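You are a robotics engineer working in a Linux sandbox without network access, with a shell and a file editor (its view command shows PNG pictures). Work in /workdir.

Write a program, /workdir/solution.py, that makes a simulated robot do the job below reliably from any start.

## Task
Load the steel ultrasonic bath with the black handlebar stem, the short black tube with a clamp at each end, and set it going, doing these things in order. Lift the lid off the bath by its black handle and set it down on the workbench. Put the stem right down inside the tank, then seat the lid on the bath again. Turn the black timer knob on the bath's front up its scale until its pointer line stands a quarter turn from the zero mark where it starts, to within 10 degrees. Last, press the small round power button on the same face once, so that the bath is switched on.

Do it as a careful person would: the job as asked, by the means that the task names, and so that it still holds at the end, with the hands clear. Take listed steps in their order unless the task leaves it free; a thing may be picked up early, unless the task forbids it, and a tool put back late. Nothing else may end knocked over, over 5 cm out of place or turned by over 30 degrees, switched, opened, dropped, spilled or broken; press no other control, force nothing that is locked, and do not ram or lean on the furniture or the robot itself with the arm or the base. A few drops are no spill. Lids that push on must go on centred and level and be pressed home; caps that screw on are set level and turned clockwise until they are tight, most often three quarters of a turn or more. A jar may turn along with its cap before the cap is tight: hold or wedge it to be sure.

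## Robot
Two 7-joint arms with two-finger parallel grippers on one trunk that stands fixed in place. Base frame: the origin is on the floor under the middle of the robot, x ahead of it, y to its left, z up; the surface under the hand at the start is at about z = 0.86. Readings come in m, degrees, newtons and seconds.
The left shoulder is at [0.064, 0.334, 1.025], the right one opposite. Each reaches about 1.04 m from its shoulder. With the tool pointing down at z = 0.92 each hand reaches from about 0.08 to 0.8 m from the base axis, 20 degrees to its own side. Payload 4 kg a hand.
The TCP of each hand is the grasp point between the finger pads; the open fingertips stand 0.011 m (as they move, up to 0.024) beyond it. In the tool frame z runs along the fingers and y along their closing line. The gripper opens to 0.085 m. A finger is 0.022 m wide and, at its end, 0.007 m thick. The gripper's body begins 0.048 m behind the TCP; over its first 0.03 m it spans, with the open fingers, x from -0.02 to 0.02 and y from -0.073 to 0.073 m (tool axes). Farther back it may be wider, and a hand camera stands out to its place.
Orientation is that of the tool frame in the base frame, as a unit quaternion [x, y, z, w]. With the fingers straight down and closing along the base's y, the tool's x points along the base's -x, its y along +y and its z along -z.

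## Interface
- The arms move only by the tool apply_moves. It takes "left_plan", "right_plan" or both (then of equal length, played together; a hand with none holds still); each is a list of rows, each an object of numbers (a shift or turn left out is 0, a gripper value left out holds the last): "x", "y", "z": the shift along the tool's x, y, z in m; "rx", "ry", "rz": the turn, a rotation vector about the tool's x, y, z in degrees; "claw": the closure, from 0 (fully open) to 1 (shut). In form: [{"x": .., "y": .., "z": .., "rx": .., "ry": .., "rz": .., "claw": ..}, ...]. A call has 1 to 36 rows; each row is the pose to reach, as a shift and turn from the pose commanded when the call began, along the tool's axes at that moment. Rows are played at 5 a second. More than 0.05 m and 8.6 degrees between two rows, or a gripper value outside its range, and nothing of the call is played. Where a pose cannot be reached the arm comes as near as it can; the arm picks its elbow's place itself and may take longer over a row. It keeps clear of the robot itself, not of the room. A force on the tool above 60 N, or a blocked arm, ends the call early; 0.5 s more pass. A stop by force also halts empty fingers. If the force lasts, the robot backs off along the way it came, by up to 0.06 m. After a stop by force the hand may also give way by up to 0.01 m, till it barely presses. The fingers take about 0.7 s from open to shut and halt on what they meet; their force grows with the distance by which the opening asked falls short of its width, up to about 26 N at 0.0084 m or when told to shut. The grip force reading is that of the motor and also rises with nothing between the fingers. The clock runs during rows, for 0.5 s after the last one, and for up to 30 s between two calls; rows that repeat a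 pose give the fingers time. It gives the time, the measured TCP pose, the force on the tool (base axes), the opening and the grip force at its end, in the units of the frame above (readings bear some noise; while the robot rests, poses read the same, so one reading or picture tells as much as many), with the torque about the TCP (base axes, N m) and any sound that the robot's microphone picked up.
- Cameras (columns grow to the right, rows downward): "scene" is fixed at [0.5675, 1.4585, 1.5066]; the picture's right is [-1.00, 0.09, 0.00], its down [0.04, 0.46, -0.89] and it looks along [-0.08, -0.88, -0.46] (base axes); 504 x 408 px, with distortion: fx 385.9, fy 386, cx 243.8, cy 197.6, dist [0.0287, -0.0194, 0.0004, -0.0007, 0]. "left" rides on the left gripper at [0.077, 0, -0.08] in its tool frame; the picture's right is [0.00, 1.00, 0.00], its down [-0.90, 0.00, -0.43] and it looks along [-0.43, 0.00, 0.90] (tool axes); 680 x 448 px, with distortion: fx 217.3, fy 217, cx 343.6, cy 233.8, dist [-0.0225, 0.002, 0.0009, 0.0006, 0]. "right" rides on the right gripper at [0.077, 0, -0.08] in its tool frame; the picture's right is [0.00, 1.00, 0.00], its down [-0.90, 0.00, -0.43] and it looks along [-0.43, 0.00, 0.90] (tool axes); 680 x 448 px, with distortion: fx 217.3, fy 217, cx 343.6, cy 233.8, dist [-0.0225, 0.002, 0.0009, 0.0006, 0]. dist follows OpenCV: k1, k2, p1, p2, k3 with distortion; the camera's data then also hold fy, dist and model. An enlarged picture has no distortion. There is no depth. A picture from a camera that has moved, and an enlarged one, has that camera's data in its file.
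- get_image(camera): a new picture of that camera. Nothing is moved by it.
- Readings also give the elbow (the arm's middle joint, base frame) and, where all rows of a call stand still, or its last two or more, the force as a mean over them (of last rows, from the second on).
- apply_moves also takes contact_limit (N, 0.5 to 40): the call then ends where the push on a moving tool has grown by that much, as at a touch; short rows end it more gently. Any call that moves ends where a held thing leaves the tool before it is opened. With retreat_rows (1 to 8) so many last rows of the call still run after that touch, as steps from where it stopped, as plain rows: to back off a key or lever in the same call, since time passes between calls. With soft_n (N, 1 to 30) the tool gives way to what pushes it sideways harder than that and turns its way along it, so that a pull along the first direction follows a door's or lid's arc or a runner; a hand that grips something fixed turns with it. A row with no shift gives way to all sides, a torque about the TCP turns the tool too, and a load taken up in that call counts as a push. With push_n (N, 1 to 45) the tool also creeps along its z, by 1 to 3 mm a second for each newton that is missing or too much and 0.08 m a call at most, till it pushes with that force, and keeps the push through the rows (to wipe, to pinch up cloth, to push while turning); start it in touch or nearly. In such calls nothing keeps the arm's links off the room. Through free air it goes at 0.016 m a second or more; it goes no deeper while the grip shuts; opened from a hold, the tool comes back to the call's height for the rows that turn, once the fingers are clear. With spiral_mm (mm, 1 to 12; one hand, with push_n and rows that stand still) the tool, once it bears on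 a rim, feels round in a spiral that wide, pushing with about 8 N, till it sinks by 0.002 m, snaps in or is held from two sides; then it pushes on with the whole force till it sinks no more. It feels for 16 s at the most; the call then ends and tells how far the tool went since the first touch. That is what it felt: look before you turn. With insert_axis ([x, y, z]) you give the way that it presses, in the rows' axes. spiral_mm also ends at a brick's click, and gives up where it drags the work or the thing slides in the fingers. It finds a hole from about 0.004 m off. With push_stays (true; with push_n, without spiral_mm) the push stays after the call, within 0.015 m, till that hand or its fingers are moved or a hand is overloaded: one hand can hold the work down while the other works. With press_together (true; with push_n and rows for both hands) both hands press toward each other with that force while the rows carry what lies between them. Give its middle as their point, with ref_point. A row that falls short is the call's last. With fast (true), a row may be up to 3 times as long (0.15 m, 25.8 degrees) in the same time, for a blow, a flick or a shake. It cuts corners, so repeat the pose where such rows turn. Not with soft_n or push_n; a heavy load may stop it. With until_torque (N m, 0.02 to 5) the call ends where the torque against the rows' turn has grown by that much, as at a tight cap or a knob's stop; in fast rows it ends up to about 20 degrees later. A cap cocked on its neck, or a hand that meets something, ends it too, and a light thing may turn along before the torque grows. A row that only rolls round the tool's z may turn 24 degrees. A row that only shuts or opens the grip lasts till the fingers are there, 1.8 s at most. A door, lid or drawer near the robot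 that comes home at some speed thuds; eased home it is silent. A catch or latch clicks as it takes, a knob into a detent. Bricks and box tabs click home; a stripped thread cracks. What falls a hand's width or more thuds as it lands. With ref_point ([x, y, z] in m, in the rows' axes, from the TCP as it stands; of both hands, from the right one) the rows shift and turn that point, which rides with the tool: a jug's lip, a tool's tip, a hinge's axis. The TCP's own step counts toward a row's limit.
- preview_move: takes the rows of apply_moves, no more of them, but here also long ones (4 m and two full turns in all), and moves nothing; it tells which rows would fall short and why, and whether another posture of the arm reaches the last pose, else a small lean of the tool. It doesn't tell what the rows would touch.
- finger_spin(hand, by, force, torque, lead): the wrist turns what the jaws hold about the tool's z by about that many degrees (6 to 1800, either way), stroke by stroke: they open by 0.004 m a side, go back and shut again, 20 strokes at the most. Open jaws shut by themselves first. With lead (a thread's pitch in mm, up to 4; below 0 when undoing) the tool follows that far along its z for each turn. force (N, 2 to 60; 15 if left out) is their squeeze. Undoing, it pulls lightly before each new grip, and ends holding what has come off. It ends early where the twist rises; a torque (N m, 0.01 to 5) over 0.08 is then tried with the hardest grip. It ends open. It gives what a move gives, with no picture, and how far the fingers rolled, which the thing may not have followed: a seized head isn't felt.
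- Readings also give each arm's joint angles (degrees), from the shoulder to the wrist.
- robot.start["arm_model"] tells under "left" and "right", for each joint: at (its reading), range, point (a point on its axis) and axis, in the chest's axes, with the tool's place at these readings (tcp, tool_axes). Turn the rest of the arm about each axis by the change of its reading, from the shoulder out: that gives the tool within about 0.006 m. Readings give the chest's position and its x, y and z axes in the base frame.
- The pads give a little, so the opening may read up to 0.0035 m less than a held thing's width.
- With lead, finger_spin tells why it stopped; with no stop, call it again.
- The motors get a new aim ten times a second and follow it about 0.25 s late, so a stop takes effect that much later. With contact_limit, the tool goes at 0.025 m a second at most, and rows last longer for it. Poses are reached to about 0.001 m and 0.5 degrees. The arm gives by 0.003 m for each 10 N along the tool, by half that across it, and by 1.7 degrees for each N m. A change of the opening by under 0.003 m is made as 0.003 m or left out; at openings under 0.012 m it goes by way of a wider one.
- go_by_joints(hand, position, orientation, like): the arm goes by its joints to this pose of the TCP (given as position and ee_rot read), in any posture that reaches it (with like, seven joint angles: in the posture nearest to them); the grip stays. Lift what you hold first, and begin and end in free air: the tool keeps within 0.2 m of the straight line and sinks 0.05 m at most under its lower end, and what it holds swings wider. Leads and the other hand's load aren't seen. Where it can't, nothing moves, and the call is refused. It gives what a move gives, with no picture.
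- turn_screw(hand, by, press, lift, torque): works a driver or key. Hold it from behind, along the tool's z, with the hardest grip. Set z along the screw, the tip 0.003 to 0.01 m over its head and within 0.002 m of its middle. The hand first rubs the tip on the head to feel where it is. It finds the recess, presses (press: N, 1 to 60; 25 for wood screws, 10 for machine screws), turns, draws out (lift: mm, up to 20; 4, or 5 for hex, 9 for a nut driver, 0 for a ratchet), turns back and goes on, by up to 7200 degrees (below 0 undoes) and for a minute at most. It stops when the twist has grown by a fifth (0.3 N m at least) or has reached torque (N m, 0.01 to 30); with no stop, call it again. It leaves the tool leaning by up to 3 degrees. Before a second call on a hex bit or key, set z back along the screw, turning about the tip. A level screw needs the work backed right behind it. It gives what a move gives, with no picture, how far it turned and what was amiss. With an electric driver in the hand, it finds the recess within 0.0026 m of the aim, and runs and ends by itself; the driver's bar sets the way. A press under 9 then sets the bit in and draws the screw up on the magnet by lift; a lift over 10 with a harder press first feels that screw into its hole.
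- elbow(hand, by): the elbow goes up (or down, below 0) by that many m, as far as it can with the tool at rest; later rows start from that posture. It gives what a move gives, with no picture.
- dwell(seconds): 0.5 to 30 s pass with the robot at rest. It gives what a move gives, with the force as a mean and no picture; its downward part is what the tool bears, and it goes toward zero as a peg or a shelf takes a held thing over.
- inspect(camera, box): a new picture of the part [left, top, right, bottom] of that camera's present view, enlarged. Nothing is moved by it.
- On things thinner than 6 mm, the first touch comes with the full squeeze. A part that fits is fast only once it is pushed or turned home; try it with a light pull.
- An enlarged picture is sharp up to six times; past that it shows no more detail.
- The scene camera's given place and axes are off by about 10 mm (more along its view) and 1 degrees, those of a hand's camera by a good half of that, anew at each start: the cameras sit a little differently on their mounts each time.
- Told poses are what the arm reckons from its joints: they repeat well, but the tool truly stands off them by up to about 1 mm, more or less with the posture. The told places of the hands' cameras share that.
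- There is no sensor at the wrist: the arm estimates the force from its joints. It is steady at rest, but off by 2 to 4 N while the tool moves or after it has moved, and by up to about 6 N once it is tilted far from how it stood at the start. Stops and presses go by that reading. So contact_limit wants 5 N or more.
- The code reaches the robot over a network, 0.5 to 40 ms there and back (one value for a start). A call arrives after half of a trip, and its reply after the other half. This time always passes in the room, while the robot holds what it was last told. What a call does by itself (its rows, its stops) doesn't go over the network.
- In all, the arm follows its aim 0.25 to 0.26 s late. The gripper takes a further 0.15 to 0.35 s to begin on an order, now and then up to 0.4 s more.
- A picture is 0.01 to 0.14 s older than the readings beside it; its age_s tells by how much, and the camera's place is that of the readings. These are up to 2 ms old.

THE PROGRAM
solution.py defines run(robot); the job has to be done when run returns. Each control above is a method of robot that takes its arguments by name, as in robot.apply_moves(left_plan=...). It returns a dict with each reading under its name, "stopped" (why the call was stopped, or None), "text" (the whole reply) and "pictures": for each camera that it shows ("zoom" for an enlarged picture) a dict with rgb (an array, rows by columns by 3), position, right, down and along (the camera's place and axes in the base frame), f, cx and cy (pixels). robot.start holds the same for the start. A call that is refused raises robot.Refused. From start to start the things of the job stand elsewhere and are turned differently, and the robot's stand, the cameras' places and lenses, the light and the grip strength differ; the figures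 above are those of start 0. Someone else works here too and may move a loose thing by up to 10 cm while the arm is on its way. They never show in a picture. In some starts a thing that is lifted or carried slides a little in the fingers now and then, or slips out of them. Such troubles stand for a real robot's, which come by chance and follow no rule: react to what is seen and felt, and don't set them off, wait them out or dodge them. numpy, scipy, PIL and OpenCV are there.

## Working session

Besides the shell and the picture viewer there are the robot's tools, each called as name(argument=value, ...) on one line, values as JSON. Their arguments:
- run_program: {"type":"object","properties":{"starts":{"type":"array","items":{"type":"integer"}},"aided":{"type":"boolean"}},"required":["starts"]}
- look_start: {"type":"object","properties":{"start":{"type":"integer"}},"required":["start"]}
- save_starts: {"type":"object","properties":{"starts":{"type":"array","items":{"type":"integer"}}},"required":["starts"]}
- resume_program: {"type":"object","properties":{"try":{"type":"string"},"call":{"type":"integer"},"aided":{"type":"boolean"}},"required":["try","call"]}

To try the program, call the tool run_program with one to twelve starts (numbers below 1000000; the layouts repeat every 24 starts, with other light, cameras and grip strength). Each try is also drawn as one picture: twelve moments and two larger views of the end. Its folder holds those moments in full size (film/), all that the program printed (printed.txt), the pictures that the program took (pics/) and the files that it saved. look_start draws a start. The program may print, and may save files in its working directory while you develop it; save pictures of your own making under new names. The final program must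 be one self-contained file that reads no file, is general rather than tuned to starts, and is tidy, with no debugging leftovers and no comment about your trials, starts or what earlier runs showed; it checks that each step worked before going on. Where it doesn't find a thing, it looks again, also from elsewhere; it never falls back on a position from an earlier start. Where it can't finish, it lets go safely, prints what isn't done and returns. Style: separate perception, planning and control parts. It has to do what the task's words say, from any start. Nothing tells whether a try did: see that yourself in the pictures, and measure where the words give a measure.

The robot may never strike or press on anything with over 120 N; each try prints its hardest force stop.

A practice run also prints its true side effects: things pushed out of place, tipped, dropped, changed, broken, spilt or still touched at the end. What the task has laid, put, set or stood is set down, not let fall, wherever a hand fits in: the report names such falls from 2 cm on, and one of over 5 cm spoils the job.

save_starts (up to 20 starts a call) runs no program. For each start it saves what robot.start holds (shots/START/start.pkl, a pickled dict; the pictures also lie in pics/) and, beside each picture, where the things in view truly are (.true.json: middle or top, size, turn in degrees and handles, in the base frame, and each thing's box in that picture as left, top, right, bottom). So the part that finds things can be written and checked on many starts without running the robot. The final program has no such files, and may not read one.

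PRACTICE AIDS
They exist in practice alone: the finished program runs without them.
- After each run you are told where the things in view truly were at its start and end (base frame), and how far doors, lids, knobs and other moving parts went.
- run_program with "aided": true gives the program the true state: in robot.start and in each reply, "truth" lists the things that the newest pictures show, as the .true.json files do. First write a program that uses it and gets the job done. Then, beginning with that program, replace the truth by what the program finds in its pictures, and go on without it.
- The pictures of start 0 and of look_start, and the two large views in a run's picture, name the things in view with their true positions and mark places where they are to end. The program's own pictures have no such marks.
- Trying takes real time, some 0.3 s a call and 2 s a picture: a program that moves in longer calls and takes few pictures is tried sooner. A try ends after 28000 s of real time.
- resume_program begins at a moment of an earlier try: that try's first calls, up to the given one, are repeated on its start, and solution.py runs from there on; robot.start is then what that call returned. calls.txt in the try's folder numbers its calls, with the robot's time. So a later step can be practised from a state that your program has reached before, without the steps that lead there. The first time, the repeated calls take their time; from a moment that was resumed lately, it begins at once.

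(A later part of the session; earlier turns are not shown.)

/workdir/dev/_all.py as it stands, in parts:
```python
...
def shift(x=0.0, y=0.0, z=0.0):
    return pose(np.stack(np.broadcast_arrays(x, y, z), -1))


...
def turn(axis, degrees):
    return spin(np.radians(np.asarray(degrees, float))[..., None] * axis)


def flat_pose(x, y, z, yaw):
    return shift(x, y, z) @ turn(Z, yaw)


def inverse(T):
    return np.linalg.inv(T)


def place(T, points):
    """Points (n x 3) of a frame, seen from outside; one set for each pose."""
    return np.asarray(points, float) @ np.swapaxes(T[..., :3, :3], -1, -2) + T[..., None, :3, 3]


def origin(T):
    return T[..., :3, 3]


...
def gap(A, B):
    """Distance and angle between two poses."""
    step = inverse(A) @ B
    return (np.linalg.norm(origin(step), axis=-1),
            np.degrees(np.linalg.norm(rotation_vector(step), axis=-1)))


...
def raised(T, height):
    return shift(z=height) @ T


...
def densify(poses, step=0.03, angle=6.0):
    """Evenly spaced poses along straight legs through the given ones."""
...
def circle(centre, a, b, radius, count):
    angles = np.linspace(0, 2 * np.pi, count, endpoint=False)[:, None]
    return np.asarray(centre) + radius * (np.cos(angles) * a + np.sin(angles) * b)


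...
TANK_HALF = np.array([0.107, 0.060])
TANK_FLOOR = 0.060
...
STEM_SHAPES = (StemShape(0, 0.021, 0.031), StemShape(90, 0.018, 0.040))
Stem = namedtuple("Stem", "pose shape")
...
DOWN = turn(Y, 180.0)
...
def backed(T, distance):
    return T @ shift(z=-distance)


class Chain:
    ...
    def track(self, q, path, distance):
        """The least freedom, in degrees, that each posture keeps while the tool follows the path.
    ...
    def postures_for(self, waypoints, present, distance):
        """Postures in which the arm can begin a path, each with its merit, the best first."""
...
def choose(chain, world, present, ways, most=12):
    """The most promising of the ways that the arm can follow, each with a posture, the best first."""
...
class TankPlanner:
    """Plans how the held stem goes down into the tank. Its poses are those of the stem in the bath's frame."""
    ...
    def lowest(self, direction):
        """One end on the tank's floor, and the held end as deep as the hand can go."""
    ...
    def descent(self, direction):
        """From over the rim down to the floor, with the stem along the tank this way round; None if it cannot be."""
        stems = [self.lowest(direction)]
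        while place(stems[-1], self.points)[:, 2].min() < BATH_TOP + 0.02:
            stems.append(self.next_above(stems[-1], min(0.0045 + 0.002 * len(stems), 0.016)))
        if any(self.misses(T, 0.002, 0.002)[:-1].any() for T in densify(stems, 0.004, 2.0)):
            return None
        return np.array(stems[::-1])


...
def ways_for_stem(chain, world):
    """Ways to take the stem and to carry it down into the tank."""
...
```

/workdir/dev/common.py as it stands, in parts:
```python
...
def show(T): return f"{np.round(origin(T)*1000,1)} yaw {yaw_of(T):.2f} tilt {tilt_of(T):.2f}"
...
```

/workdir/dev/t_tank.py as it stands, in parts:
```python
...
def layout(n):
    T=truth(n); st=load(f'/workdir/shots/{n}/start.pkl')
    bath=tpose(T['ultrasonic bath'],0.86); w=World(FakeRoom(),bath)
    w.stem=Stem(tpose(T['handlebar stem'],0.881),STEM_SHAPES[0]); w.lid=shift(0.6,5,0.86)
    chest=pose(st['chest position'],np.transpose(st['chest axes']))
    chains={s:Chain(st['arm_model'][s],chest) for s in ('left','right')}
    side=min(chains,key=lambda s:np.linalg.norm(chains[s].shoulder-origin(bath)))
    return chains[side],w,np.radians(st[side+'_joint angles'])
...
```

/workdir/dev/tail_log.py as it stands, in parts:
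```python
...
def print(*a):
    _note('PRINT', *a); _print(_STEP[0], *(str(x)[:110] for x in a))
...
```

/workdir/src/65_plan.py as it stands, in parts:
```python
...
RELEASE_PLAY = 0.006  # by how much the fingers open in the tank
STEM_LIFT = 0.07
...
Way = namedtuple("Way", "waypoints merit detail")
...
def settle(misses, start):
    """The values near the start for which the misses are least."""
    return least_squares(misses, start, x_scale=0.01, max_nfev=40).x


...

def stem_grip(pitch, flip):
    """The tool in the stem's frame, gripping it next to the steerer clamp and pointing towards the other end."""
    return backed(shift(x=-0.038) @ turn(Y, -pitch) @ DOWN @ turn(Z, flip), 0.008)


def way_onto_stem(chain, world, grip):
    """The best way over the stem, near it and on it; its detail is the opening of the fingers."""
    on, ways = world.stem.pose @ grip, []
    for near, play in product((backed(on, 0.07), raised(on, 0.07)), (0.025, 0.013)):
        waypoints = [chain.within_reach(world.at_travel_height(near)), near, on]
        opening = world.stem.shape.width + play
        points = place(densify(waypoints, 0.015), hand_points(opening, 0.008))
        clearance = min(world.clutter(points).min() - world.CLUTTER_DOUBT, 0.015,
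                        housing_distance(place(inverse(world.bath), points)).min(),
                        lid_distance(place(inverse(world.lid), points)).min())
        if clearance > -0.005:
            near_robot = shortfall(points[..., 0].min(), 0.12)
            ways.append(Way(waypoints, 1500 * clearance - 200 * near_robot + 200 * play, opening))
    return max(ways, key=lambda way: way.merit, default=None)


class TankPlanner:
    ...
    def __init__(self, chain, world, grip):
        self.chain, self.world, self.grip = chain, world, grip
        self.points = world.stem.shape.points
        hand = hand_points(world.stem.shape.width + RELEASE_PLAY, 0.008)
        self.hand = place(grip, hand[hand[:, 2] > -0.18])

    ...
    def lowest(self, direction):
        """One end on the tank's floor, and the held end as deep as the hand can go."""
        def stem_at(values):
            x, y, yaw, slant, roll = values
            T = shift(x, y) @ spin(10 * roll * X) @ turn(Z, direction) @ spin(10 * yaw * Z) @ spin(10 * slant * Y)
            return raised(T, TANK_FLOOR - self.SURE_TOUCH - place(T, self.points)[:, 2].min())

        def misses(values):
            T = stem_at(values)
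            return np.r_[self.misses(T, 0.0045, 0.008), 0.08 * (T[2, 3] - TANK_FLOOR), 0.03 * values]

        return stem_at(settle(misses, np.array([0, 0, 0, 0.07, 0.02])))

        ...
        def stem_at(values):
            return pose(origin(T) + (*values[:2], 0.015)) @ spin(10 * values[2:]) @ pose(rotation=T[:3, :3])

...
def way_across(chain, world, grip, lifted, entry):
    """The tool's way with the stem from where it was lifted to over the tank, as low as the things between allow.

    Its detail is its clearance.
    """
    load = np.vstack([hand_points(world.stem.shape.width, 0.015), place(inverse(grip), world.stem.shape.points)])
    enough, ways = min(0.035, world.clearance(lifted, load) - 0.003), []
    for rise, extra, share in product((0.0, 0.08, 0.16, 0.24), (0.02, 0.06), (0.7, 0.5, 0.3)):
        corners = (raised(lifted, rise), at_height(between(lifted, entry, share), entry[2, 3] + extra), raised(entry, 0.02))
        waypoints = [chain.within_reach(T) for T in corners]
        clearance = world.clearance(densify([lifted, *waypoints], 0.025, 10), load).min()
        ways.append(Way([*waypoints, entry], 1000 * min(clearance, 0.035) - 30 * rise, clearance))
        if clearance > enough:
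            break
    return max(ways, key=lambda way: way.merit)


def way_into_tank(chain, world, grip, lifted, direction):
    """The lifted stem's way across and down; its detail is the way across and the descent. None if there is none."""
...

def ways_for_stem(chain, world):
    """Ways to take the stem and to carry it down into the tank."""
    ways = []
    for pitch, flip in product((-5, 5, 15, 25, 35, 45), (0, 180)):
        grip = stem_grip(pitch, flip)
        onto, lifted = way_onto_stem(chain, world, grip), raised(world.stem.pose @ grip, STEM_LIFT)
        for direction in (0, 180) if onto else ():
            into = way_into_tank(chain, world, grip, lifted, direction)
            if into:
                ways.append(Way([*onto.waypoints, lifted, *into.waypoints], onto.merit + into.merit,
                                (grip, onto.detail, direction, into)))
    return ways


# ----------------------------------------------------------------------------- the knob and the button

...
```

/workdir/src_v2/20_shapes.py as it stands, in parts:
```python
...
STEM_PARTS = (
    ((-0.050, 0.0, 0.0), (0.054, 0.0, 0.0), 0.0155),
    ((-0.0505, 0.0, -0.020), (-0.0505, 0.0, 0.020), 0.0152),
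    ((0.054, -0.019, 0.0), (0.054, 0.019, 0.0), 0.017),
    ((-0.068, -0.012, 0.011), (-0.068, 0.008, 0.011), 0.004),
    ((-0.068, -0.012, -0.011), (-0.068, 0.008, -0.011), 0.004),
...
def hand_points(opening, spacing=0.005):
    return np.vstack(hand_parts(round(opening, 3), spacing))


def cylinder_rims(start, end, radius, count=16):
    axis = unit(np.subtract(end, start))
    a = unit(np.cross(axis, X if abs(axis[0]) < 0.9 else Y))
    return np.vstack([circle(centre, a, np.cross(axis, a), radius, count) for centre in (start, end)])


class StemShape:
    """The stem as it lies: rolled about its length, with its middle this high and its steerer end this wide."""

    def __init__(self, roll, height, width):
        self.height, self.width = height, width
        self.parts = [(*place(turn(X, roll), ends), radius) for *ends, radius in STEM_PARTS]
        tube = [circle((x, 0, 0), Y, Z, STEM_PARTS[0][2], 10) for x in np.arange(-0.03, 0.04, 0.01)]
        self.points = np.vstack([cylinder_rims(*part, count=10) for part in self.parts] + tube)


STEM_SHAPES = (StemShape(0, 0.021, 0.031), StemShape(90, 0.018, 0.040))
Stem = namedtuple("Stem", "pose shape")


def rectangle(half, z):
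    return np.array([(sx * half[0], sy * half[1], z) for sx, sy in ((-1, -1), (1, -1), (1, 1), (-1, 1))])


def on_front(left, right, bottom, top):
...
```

```bash
cd /workdir && python3 - <<'E'
p='src/65_plan.py'; s=open(p).read()
s=s.replace('''        stems = [self.lowest(direction)]
        while''','''        stems = [self.lowest(direction)]
        if np.any(np.abs(place(stems[0], self.points)[:, :2]) > TANK_HALF):
            return None
        while''')
open(p,'w').write(s)
E
cd dev && cat > t_tank4.py <<'E'
from t_tank import *
import _all
cache={}
orig=TankPlanner.descent
def cached(self,d):
    k=(self.grip.tobytes(),d,self.world.bath.tobytes(),self.world.stem.shape.width)
    if k not in cache: cache[k]=orig(self,d)
    return cache[k]
TankPlanner.descent=cached
rng=np.random.default_rng(int(sys.argv[2]))
for n in eval(sys.argv[1]):
    chain,w,q=layout(n); s0=origin(w.stem.pose)
    for k in range(12):
        sh=STEM_SHAPES[k%3==2]
        w.stem=Stem(flat_pose(rng.uniform(0.25,0.6),s0[1]+rng.uniform(-.15,.15),0.86+sh.height,k*30+rng.uniform(0,30)),sh)
        t=time.time(); ways=ways_for_stem(chain,w); t1=time.time()
        opts=choose(chain,w,q,ways); t2=time.time(); txt=''
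        for way,post in opts[:1]:
            grip,op,d,into=way.detail; T=into.detail[1][-1]
            txt=f"pitch {np.degrees(np.arcsin(grip[0,2])):.0f} dir {d} turn {gap(way.waypoints[3],way.waypoints[7])[1]:.0f} drop {(T[2,3]+0.003-TANK_FLOOR-sh.height)*1000:.0f} free {chain.track(post[None],densify(way.waypoints,0.04,10),w.distance)[0]:.0f} {np.round(np.degrees(post))}"
        print('layout',n,show(w.stem.pose)[:34],sh.width,len(ways),'ways',len(opts),'options',f'{t1-t:.1f}s {t2-t1:.1f}s',txt,flush=True)
E
(python3 t_tank4.py '[1,9,6]' 1 > /tmp/a.txt & python3 t_tank4.py '[13,22,23]' 2 > /tmp/b.txt; wait); cat /tmp/a.txt /tmp/b.txt
```

```text
layout 1 [429.1  55.1 881. ] yaw 4.32 tilt  0.031 15 ways 12 options 12.4s 2.5s pitch 15 dir 180 turn 119 drop 44 free 16 [ 60.  18.   2.  60.  11.  93. -52.]
layout 1 [ 582.  -136.5  881. ] yaw 42.70 t 0.031 15 ways 12 options 1.0s 2.4s pitch 15 dir 180 turn 88 drop 44 free 16 [14. 17.  1. 62. -8. 88. 29.]
layout 1 [ 539.7 -107.2  878. ] yaw 76.49 t 0.04 11 ways 12 options 10.7s 2.0s pitch 15 dir 180 turn 67 drop 46 free 16 [  9.  21.  -4.  56. -12.  96.  62.]
layout 1 [259.6  -3.9 881. ] yaw 106.14 til 0.031 15 ways 12 options 0.9s 2.2s pitch 15 dir 180 turn 57 drop 44 free 16 [ 44.  -1.   5.  83. -14.  92.  66.]
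layout 1 [365.4   6.5 881. ] yaw 129.10 til 0.031 15 ways 12 options 0.9s 2.4s pitch 15 dir 180 turn 59 drop 44 free 14 [ 16.  23. -26.  56.  -5. 103.  88.]
layout 1 [ 408.7 -189.8  878. ] yaw 162.09  0.04 11 ways 2 options 0.9s 1.1s pitch 5 dir 0 turn 84 drop 46 free 9 [ 16.  18.   0.  59.  -3. 108. -34.]
layout 1 [ 321.2 -151.3  881. ] yaw -157.49 0.031 15 ways 2 options 1.0s 1.3s pitch 5 dir 0 turn 60 drop 45 free 11 [ 33.  11.   2.  68.  -1. 106.  -9.]
layout 1 [348.1 -84.4 881. ] yaw -120.58 ti 0.031 15 ways 2 options 0.9s 1.4s pitch 5 dir 0 turn 54 drop 45 free 8 [ 45.  20.   3.  56.   0. 109.  17.]
layout 1 [586.6 -12.6 878. ] yaw -103.76 ti 0.04 11 ways 0 options 1.1s 0.8s 
layout 1 [ 346.9 -181.8  881. ] yaw -60.90  0.031 15 ways 12 options 1.0s 2.6s pitch 5 dir 0 turn 86 drop 45 free 16 [ 48.   2.   8.  78.   5. 101.  81.]
layout 1 [ 430.6 -195.2  881. ] yaw -41.30  0.031 15 ways 12 options 1.0s 2.3s pitch 5 dir 0 turn 101 drop 45 free 16 [ 32.   8.   3.  72.   4.  99. 110.]
layout 1 [521.8 -46.1 878. ] yaw -2.48 tilt 0.04 11 ways 12 options 0.8s 2.3s pitch 5 dir 0 turn 134 drop 46 free 13 [ 36.  26.   0.  46.   3. 104. 142.]
layout 9 [ 263.9 -196.4  881. ] yaw 13.78 t 0.031 15 ways 2 options 13.3s 6.6s pitch 5 dir 0 turn 140 drop 42 free 2 [ 33. -17.  -4.  94.   1.  98. 157.]
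layout 9 [ 271.8 -162.6  881. ] yaw 55.58 t 0.031 15 ways 2 options 1.0s 6.7s pitch 5 dir 0 turn 178 drop 42 free 3 [118. -30.  40.  93.  21. 105. 161.]
layout 9 [ 457.5 -277.   878. ] yaw 85.20 t 0.04 15 ways 12 options 12.6s 2.4s pitch 15 dir 180 turn 69 drop 45 free 16 [-21.  12. -12.  68. -13. 101. -87.]
layout 9 [ 428.3 -201.7  881. ] yaw 112.59  0.031 15 ways 12 options 0.8s 2.5s pitch 5 dir 0 turn 131 drop 42 free 14 [ -2.  13. -15.  65.  -2. 103. -80.]
layout 9 [ 301.8 -109.1  881. ] yaw 140.50  0.031 15 ways 12 options 0.9s 2.8s pitch 5 dir 0 turn 107 drop 42 free 15 [ 20.   5. -11.  75.  -4. 102. -72.]
layout 9 [ 525.5 -297.5  878. ] yaw 174.07  0.04 11 ways 0 options 1.0s 0.7s 
layout 9 [ 317.  -330.5  881. ] yaw -154.34 0.031 15 ways 6 options 0.9s 2.0s pitch 5 dir 0 turn 60 drop 42 free 13 [  1.   2.  -4.  78.   2. 104.  21.]
layout 9 [551.4 -92.  881. ] yaw -135.84 ti 0.031 15 ways 0 options 0.9s 1.0s 
layout 9 [ 345.9 -352.9  878. ] yaw -100.63 0.04 15 ways 12 options 0.8s 2.2s pitch 15 dir 0 turn 59 drop 47 free 12 [ 21.   3.   2.  79.  13. 105.  62.]
layout 9 [ 502.  -104.3  881. ] yaw -81.54  0.031 15 ways 2 options 0.7s 1.4s pitch 5 dir 0 turn 64 drop 42 free 2 [ 39.  34.  14.  33.  -3. 115.  70.]
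layout 9 [ 325.3 -163.2  881. ] yaw -35.85  0.031 15 ways 12 options 0.8s 2.5s pitch 5 dir 0 turn 97 drop 42 free 16 [ 49.  -2.   4.  83.   5.  99. 100.]
layout 9 [ 587.3 -309.8  878. ] yaw -15.53  0.04 15 ways 12 options 1.5s 3.1s pitch 15 dir 180 turn 151 drop 44 free 16 [  4.  12.  -5.  68.   7.  86. -24.]
layout 6 [563.2 456.8 881. ] yaw 17.69 tilt 0.031 22 ways 12 options 17.8s 2.3s pitch 25 dir 180 turn 85 drop 33 free 16 [-11.   1.   1.  85.   2.  70.  -6.]
layout 6 [258.6 532.  881. ] yaw 57.57 tilt 0.031 22 ways 12 options 1.1s 7.2s pitch -5 dir 180 turn 48 drop 40 free 12 [-44.  -4.   2.  84.  -1. 105. -12.]
layout 6 [539.4 595.7 878. ] yaw 79.81 tilt 0.04 18 ways 12 options 13.4s 1.6s pitch 35 dir 180 turn 45 drop 41 free 16 [  9.  16.  15.  71.  30.  84. 104.]
layout 6 [335.9 560.6 881. ] yaw 96.35 tilt 0.031 22 ways 12 options 0.8s 1.7s pitch 25 dir 180 turn 36 drop 33 free 16 [ 5. -2. 10. 88. 25. 95. 91.]
layout 6 [540.9 348.8 881. ] yaw 144.76 til 0.031 3 ways 2 options 0.8s 0.4s pitch -5 dir 180 turn 73 drop 40 free 13 [  -1.   26.    2.   46.   -4.  104. -143.]
layout 6 [307.6 442.5 878. ] yaw 159.50 til 0.04 18 ways 12 options 0.8s 2.2s pitch 5 dir 0 turn 108 drop 46 free 13 [ -8.   2.   8.  78.   3. 104.  37.]
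layout 6 [492.  383.6 881. ] yaw -168.11 ti 0.031 8 ways 5 options 0.7s 1.5s pitch -5 dir 180 turn 114 drop 40 free 13 [  23.   22.   52.   59.  161. -101.   10.]
layout 6 [252.  408.7 881. ] yaw -137.36 ti 0.031 22 ways 12 options 0.8s 1.6s pitch 5 dir 0 turn 62 drop 40 free 12 [-25.  -5.   2.  85.  -1. 105. -15.]
layout 6 [287.1 519.9 878. ] yaw -108.59 ti 0.04 18 ways 12 options 0.6s 2.2s pitch 5 dir 0 turn 49 drop 46 free 12 [-41.   7.   6.  73.  -3. 105. 155.]
layout 6 [503.9 526.2 881. ] yaw -77.06 til 0.031 22 ways 4 options 1.3s 4.1s pitch 5 dir 0 turn 44 drop 40 free 5 [-32.  30.   0.  40.  -5. 112. 107.]
layout 6 [553.6 519.6 881. ] yaw -35.69 til 0.031 22 ways 12 options 2.8s 2.4s pitch 25 dir 0 turn 50 drop 33 free 16 [-43.  19.   1.  62. -25.  93.  76.]
layout 6 [369.6 493.1 878. ] yaw -24.11 til 0.04 18 ways 12 options 1.1s 2.4s pitch 15 dir 180 turn 122 drop 42 free 16 [-47.  -4.   3.  86. -14.  94.  73.]
layout 13 [ 341.6 -190.5  881. ] yaw 24.43 t 0.031 17 ways 8 options 13.7s 8.2s pitch 5 dir 0 turn 161 drop 42 free 9 [107. -22.  49.  90.  20. 100. 149.]
layout 13 [ 282.2 -100.   881. ] yaw 51.86 t 0.031 17 ways 7 options 1.0s 8.0s pitch 5 dir 180 turn 79 drop 42 free 9 [ -55.  -27.  -53.   87.  -27.  106. -131.]
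layout 13 [ 315.8 -263.5  878. ] yaw 68.25 t 0.04 15 ways 12 options 13.0s 2.8s pitch 15 dir 0 turn 156 drop 43 free 6 [-68. -16. -32.  92. -24. 104. -80.]
layout 13 [ 480.1 -111.3  881. ] yaw 94.50 t 0.031 17 ways 12 options 0.9s 2.4s pitch 25 dir 180 turn 58 drop 45 free 16 [  1.  17.  -2.  65. -25.  98.  88.]
layout 13 [401.4 -79.2 881. ] yaw 132.68 til 0.031 17 ways 12 options 0.9s 2.4s pitch 5 dir 180 turn 54 drop 42 free 12 [ 20.  19. -11.  58.  -1. 105. -78.]
layout 13 [471.6  10.2 878. ] yaw 170.49 til 0.04 15 ways 0 options 1.0s 1.0s 
layout 13 [ 387.1 -223.8  881. ] yaw -169.62 0.031 17 ways 4 options 0.9s 1.9s pitch 5 dir 0 turn 61 drop 42 free 10 [ 17.  15.   1.  63.  -1. 107.  -6.]
layout 13 [428.9 -12.6 881. ] yaw -126.73 ti 0.031 17 ways 0 options 1.0s 1.4s 
layout 13 [361.4  -2.7 878. ] yaw -105.87 ti 0.04 15 ways 2 options 1.0s 1.5s pitch 5 dir 0 turn 57 drop 46 free 1 [ 51.  31.  -0.  38.   2. 116.  24.]
layout 13 [ 492.8 -247.8  881. ] yaw -86.86  0.031 17 ways 12 options 0.9s 2.4s pitch 5 dir 0 turn 68 drop 42 free 11 [ 26.  21.  11.  54.   1. 106.  78.]
layout 13 [320.7 -14.7 881. ] yaw -39.61 til 0.031 17 ways 12 options 0.9s 2.4s pitch 5 dir 0 turn 104 drop 42 free 14 [ 67.  15.  10.  63.   3. 103.  84.]
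layout 13 [547.2 -86.7 878. ] yaw -17.80 til 0.04 15 ways 12 options 0.9s 2.3s pitch 15 dir 0 turn 127 drop 43 free 16 [ 40.  21.   2.  56.  12.  94. 126.]
layout 22 [ 430.8 -161.   881. ] yaw 25.86 t 0.031 19 ways 12 options 12.8s 2.4s pitch 15 dir 0 turn 146 drop 45 free 16 [22. -6. -1. 87. -1. 83.  2.]
layout 22 [403.4 -71.3 881. ] yaw 48.41 tilt 0.031 19 ways 12 options 0.9s 2.6s pitch 15 dir 0 turn 166 drop 45 free 16 [27. -2. -4. 84. -5. 84. 17.]
layout 22 [ 540.3 -189.6  878. ] yaw 80.78 t 0.04 15 ways 12 options 12.5s 2.3s pitch 25 dir 180 turn 66 drop 47 free 16 [ -9.  20.  -1.  61. -25.  97.  84.]
layout 22 [ 368.7 -182.2  881. ] yaw 96.49 t 0.031 19 ways 12 options 0.9s 2.3s pitch 15 dir 180 turn 56 drop 42 free 16 [ -8.   2. -11.  80. -15.  99. -88.]
layout 22 [ 285.2 -327.4  881. ] yaw 141.06  0.031 19 ways 12 options 1.0s 3.4s pitch 15 dir 180 turn 56 drop 42 free 5 [-20.   5.  -6.  77.  -6. 112. -27.]
layout 22 [409.8 -69.7 878. ] yaw 175.06 til 0.04 15 ways 4 options 0.9s 1.7s pitch 5 dir 180 turn 74 drop 45 free 4 [ 33.  27.   4.  44.  -5. 113. -36.]
layout 22 [384.8 -46.9 881. ] yaw -162.24 ti 0.031 19 ways 6 options 0.9s 2.1s pitch -5 dir 0 turn 71 drop 49 free 16 [ 40.  18.  -2.  59.   3.  99. -23.]
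layout 22 [ 518.1 -216.8  881. ] yaw -144.11 0.031 19 ways 2 options 1.0s 1.7s pitch -5 dir 0 turn 63 drop 49 free 15 [ 14.  25.   1.  49.  -2. 102.  22.]
layout 22 [ 310.1 -284.6  878. ] yaw -101.89 0.04 15 ways 12 options 0.9s 2.5s pitch 5 dir 0 turn 54 drop 46 free 14 [ 34.  -3.   9.  83.   5. 103.  55.]
layout 22 [ 289.4 -333.   881. ] yaw -65.01  0.031 19 ways 12 options 1.0s 2.7s pitch 15 dir 0 turn 72 drop 45 free 4 [ 24. -14.  -8.  93.  13. 102.  86.]
layout 22 [ 284.8 -203.8  881. ] yaw -45.35  0.031 19 ways 12 options 1.0s 2.7s pitch 15 dir 0 turn 86 drop 45 free 11 [ 49.  -7. -10.  88.  14. 102.  79.]
layout 22 [ 467.1 -187.8  878. ] yaw -1.88 t 0.04 15 ways 12 options 0.9s 2.6s pitch 5 dir 0 turn 123 drop 46 free 16 [ 28.   8.   5.  72.   1.  96. 156.]
layout 23 [512.6 -56.7 881. ] yaw 18.52 tilt 0.031 17 ways 12 options 14.2s 2.3s pitch 5 dir 0 turn 148 drop 39 free 16 [ 32.  22.  -2.  53.   2. 100. -15.]
layout 23 [427.3  60.4 881. ] yaw 36.80 tilt 0.031 17 ways 12 options 1.0s 2.5s pitch 5 dir 0 turn 164 drop 39 free 16 [ 50.  23.   3.  51.  -0. 101. -10.]
layout 23 [491.2 -62.5 878. ] yaw 61.26 tilt 0.04 15 ways 12 options 12.7s 1.9s pitch 15 dir 180 turn 55 drop 39 free 16 [ 25.  11.   5.  69. -11.  88.  40.]
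layout 23 [353.7  49.2 881. ] yaw 113.54 til 0.031 17 ways 12 options 0.8s 2.1s pitch 45 dir 180 turn 62 drop 36 free 16 [ 18.  16.   8.  78. -46.  97. 102.]
layout 23 [ 254.5 -140.   881. ] yaw 120.29  0.031 17 ways 13 options 0.7s 2.0s pitch 45 dir 180 turn 67 drop 36 free 16 [ -65.   44. -107.   88.   -2.   95.   76.]
layout 23 [ 539.6 -195.9  878. ] yaw 151.72  0.04 11 ways 0 options 0.7s 0.6s 
layout 23 [593.7 -95.2 881. ] yaw -170.45 ti 0.031 17 ways 2 options 1.2s 1.2s pitch -5 dir 0 turn 86 drop 45 free 5 [ 24.  38.   2.  25.  -0. 112. -13.]
layout 23 [ 267.2 -112.1  881. ] yaw -139.02 0.031 17 ways 8 options 0.9s 2.1s pitch 5 dir 180 turn 129 drop 36 free 11 [ 46.   9.   1.  71.  -0. 106.  -4.]
layout 23 [ 433.2 -227.   878. ] yaw -115.56 0.04 15 ways 2 options 0.8s 1.2s pitch 5 dir 0 turn 57 drop 50 free 10 [ 22.  18.  -1.  58.   4. 107.  43.]
layout 23 [323.5 -96.8 881. ] yaw -80.93 til 0.031 17 ways 13 options 0.9s 2.9s pitch -5 dir 0 turn 53 drop 45 free 16 [47.  6.  6. 74. -5. 97. 57.]
layout 23 [ 464.7 -143.4  881. ] yaw -32.71  0.031 17 ways 12 options 1.0s 2.2s pitch 15 dir 0 turn 102 drop 39 free 16 [ 47.  11.   7.  70.  13.  95. 108.]
layout 23 [ 586.7 -211.2  878. ] yaw -23.73  0.04 15 ways 12 options 2.0s 2.5s pitch 45 dir 180 turn 89 drop 43 free 16 [ 49.   4.   4.  92.  44.  70. -79.]
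```

```bash
cd /workdir && python3 - <<'E'
p='src/20_shapes.py'; s=open(p).read()
a=s.index('class StemShape:'); b=s.index('def rectangle(')
s=s[:a]+'''class StemShape:
    """The stem as it lies: rolled about its length, with its middle this high and its two ends this wide."""

    def __init__(self, roll, height, widths):
        self.height, self.widths = height, widths
        self.parts = [(*place(turn(X, roll), ends), radius) for *ends, radius in STEM_PARTS]
        tube = [circle((x, 0, 0), Y, Z, STEM_PARTS[0][2], 10) for x in np.arange(-0.03, 0.04, 0.01)]
        self.points = np.vstack([cylinder_rims(*part, count=10) for part in self.parts] + tube)

    def width_at(self, grip):
        return self.widths[int(grip[0, 3] > 0)]


STEM_SHAPES = (StemShape(0, 0.021, (0.031, 0.039)), StemShape(90, 0.018, (0.040, 0.041)))
Stem = namedtuple("Stem", "pose shape")


'''+s[b:]
open(p,'w').write(s)

p='src/65_plan.py'; s=open(p).read()
a=s.index('def stem_grip('); b=s.index('def way_onto_stem(')
s=s[:a]+'''def stem_grips(x):
    """Tool poses in the stem's frame that grip it at x, near one end, and point towards the other end."""
    return [backed(shift(x) @ turn(Y, np.sign(x) * pitch) @ DOWN @ turn(Z, flip), 0.008)
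            for pitch, flip in product((-5, 5, 15, 25, 35, 45), (0, 180))]


'''+s[b:]
s=s.replace("opening = world.stem.shape.width + play","opening = world.stem.shape.width_at(grip) + play")
s=s.replace("hand = hand_points(world.stem.shape.width + RELEASE_PLAY, 0.008)","hand = hand_points(world.stem.shape.width_at(grip) + RELEASE_PLAY, 0.008)")
s=s.replace('''    load = np.vstack([hand_points(world.stem.shape.width, 0.015), place(inverse(grip), world.stem.shape.points)])
''','''    shape = world.stem.shape
    load = np.vstack([hand_points(shape.width_at(grip), 0.015), place(inverse(grip), shape.points)])
''')
s=s.replace("return stem_at(settle(misses, np.array([0, 0, 0, 0.07, 0.02])))","return stem_at(settle(misses, np.array([0, 0, 0, -0.07 * np.sign(self.grip[0, 3]), 0.02])))")
a=s.index('def ways_for_stem('); b=s.index('# ----------------------------------------------------------------------------- the knob and the button')
s=s[:a]+'''def ways_for_stem(chain, world, present):
    """Ways to take the stem and to carry it down into the tank: by its steerer end, or else also by the other."""
    ways = []
    for x in (-0.038, 0.048):
        for grip in stem_grips(x):
            onto, lifted = way_onto_stem(chain, world, grip), raised(world.stem.pose @ grip, STEM_LIFT)
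            if onto is None or not chain.postures_for(onto.waypoints[1:], present, world.distance):
                continue
            for direction in (0, 180):
                into = way_into_tank(chain, world, grip, lifted, direction)
                if into:
                    ways.append(Way([*onto.waypoints, lifted, *into.waypoints], onto.merit + into.merit - 100 * x,
                                    (grip, onto.detail, direction, into)))
        if len(choose(chain, world, present, ways, 3)) >= 3:
            break
    return ways


'''+s[b:]
open(p,'w').write(s)
E
cd dev && sed -i 's/self.world.stem.shape.width)/self.world.stem.shape.height)/; s/ways_for_stem(chain,w)/ways_for_stem(chain,w,q)/; s/sh.width,/sh.widths[0],/; s/txt=f"pitch/txt=f"x {grip[0,3]:.3f} pitch/' t_tank4.py && (python3 t_tank4.py '[1,9]' 1 > /tmp/a.txt & python3 t_tank4.py '[13,22]' 2 > /tmp/b.txt; wait); cat /tmp/a.txt /tmp/b.txt
```

```text
layout 13 [ 341.6 -190.5  881. ] yaw 24.43 t 0.031 5 ways 8 options 6.8s 1.6s x -0.039 pitch 5 dir 0 turn 161 drop 42 free 9 [107. -22.  49.  90.  20. 100. 149.]
layout 13 [ 282.2 -100.   881. ] yaw 51.86 t 0.031 5 ways 7 options 2.2s 1.9s x -0.039 pitch 5 dir 180 turn 79 drop 42 free 9 [ -55.  -27.  -53.   87.  -27.  106. -131.]
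layout 13 [ 315.8 -263.5  878. ] yaw 68.25 t 0.04 15 ways 12 options 12.2s 2.4s x -0.040 pitch 15 dir 0 turn 156 drop 43 free 6 [-68. -16. -32.  92. -24. 104. -80.]
layout 13 [ 480.1 -111.3  881. ] yaw 94.50 t 0.031 17 ways 12 options 9.8s 2.3s x -0.041 pitch 25 dir 180 turn 58 drop 45 free 16 [  1.  17.  -2.  65. -25.  98.  88.]
layout 13 [401.4 -79.2 881. ] yaw 132.68 til 0.031 17 ways 12 options 2.9s 2.4s x -0.039 pitch 5 dir 180 turn 54 drop 42 free 12 [ 20.  19. -11.  58.  -1. 105. -78.]
layout 13 [471.6  10.2 878. ] yaw 170.49 til 0.04 25 ways 12 options 18.4s 2.6s x 0.050 pitch -15 dir 180 turn 135 drop 40 free 16 [ 56.  20.   4.  57.  12.  95. -60.]
layout 13 [ 387.1 -223.8  881. ] yaw -169.62 0.031 13 ways 4 options 2.2s 1.4s x -0.039 pitch 5 dir 0 turn 61 drop 42 free 10 [ 17.  15.   1.  63.  -1. 107.  -6.]
layout 13 [428.9 -12.6 881. ] yaw -126.73 ti 0.031 18 ways 12 options 11.1s 2.0s x 0.051 pitch -25 dir 0 turn 78 drop 40 free 16 [  33.   -4.    2.   89.   -9.   72. -157.]
layout 13 [361.4  -2.7 878. ] yaw -105.87 ti 0.04 25 ways 12 options 5.1s 2.7s x 0.051 pitch -25 dir 0 turn 65 drop 44 free 15 [ 16.  -5. -10.  90. -20.  78.  50.]
layout 13 [ 492.8 -247.8  881. ] yaw -86.86  0.031 17 ways 12 options 2.5s 1.5s x -0.039 pitch 5 dir 0 turn 68 drop 42 free 11 [ 26.  21.  11.  54.   1. 106.  78.]
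layout 13 [320.7 -14.7 881. ] yaw -39.61 til 0.031 17 ways 12 options 2.5s 2.4s x -0.039 pitch 5 dir 0 turn 104 drop 42 free 14 [ 67.  15.  10.  63.   3. 103.  84.]
layout 13 [547.2 -86.7 878. ] yaw -17.80 til 0.04 15 ways 12 options 2.7s 2.2s x -0.040 pitch 15 dir 0 turn 127 drop 43 free 16 [ 40.  21.   2.  56.  12.  94. 126.]
layout 22 [ 430.8 -161.   881. ] yaw 25.86 t 0.031 11 ways 12 options 9.4s 2.2s x -0.040 pitch 15 dir 0 turn 146 drop 45 free 16 [22. -6. -1. 87. -1. 83.  2.]
layout 22 [403.4 -71.3 881. ] yaw 48.41 tilt 0.031 15 ways 12 options 4.4s 1.7s x -0.040 pitch 15 dir 0 turn 166 drop 45 free 16 [27. -2. -4. 84. -5. 84. 17.]
layout 22 [ 540.3 -189.6  878. ] yaw 80.78 t 0.04 15 ways 12 options 12.4s 2.0s x -0.041 pitch 25 dir 180 turn 66 drop 47 free 16 [ -9.  20.  -1.  61. -25.  97.  84.]
layout 22 [ 368.7 -182.2  881. ] yaw 96.49 t 0.031 19 ways 12 options 4.4s 2.0s x -0.040 pitch 15 dir 180 turn 56 drop 42 free 16 [ -8.   2. -11.  80. -15.  99. -88.]
layout 22 [ 285.2 -327.4  881. ] yaw 141.06  0.031 19 ways 12 options 2.7s 3.2s x -0.040 pitch 15 dir 180 turn 56 drop 42 free 5 [-20.   5.  -6.  77.  -6. 112. -27.]
layout 22 [409.8 -69.7 878. ] yaw 175.06 til 0.04 13 ways 4 options 2.7s 1.4s x -0.039 pitch 5 dir 180 turn 74 drop 45 free 4 [ 33.  27.   4.  44.  -5. 113. -36.]
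layout 22 [384.8 -46.9 881. ] yaw -162.24 ti 0.031 11 ways 6 options 2.9s 1.7s x -0.037 pitch -5 dir 0 turn 71 drop 49 free 16 [ 40.  18.  -2.  59.   3.  99. -23.]
layout 22 [ 518.1 -216.8  881. ] yaw -144.11 0.031 30 ways 12 options 18.6s 3.2s x -0.037 pitch -5 dir 0 turn 63 drop 49 free 15 [ 14.  25.   1.  49.  -2. 102.  22.]
layout 22 [ 310.1 -284.6  878. ] yaw -101.89 0.04 15 ways 12 options 2.9s 2.2s x -0.039 pitch 5 dir 0 turn 54 drop 46 free 14 [ 34.  -3.   9.  83.   5. 103.  55.]
layout 22 [ 289.4 -333.   881. ] yaw -65.01  0.031 19 ways 12 options 2.6s 2.2s x -0.040 pitch 15 dir 0 turn 72 drop 45 free 4 [ 24. -14.  -8.  93.  13. 102.  86.]
layout 22 [ 284.8 -203.8  881. ] yaw -45.35  0.031 19 ways 12 options 2.8s 2.4s x -0.040 pitch 15 dir 0 turn 86 drop 45 free 11 [ 49.  -7. -10.  88.  14. 102.  79.]
layout 22 [ 467.1 -187.8  878. ] yaw -1.88 t 0.04 13 ways 12 options 2.6s 2.3s x -0.039 pitch 5 dir 0 turn 123 drop 46 free 16 [ 28.   8.   5.  72.   1.  96. 156.]Traceback (most recent call last):
  File "/workdir/dev/t_tank4.py", line 4, in <module>
    orig=TankPlanner.descent
         ^^^^^^^^^^^
NameError: name 'TankPlanner' is not defined
```

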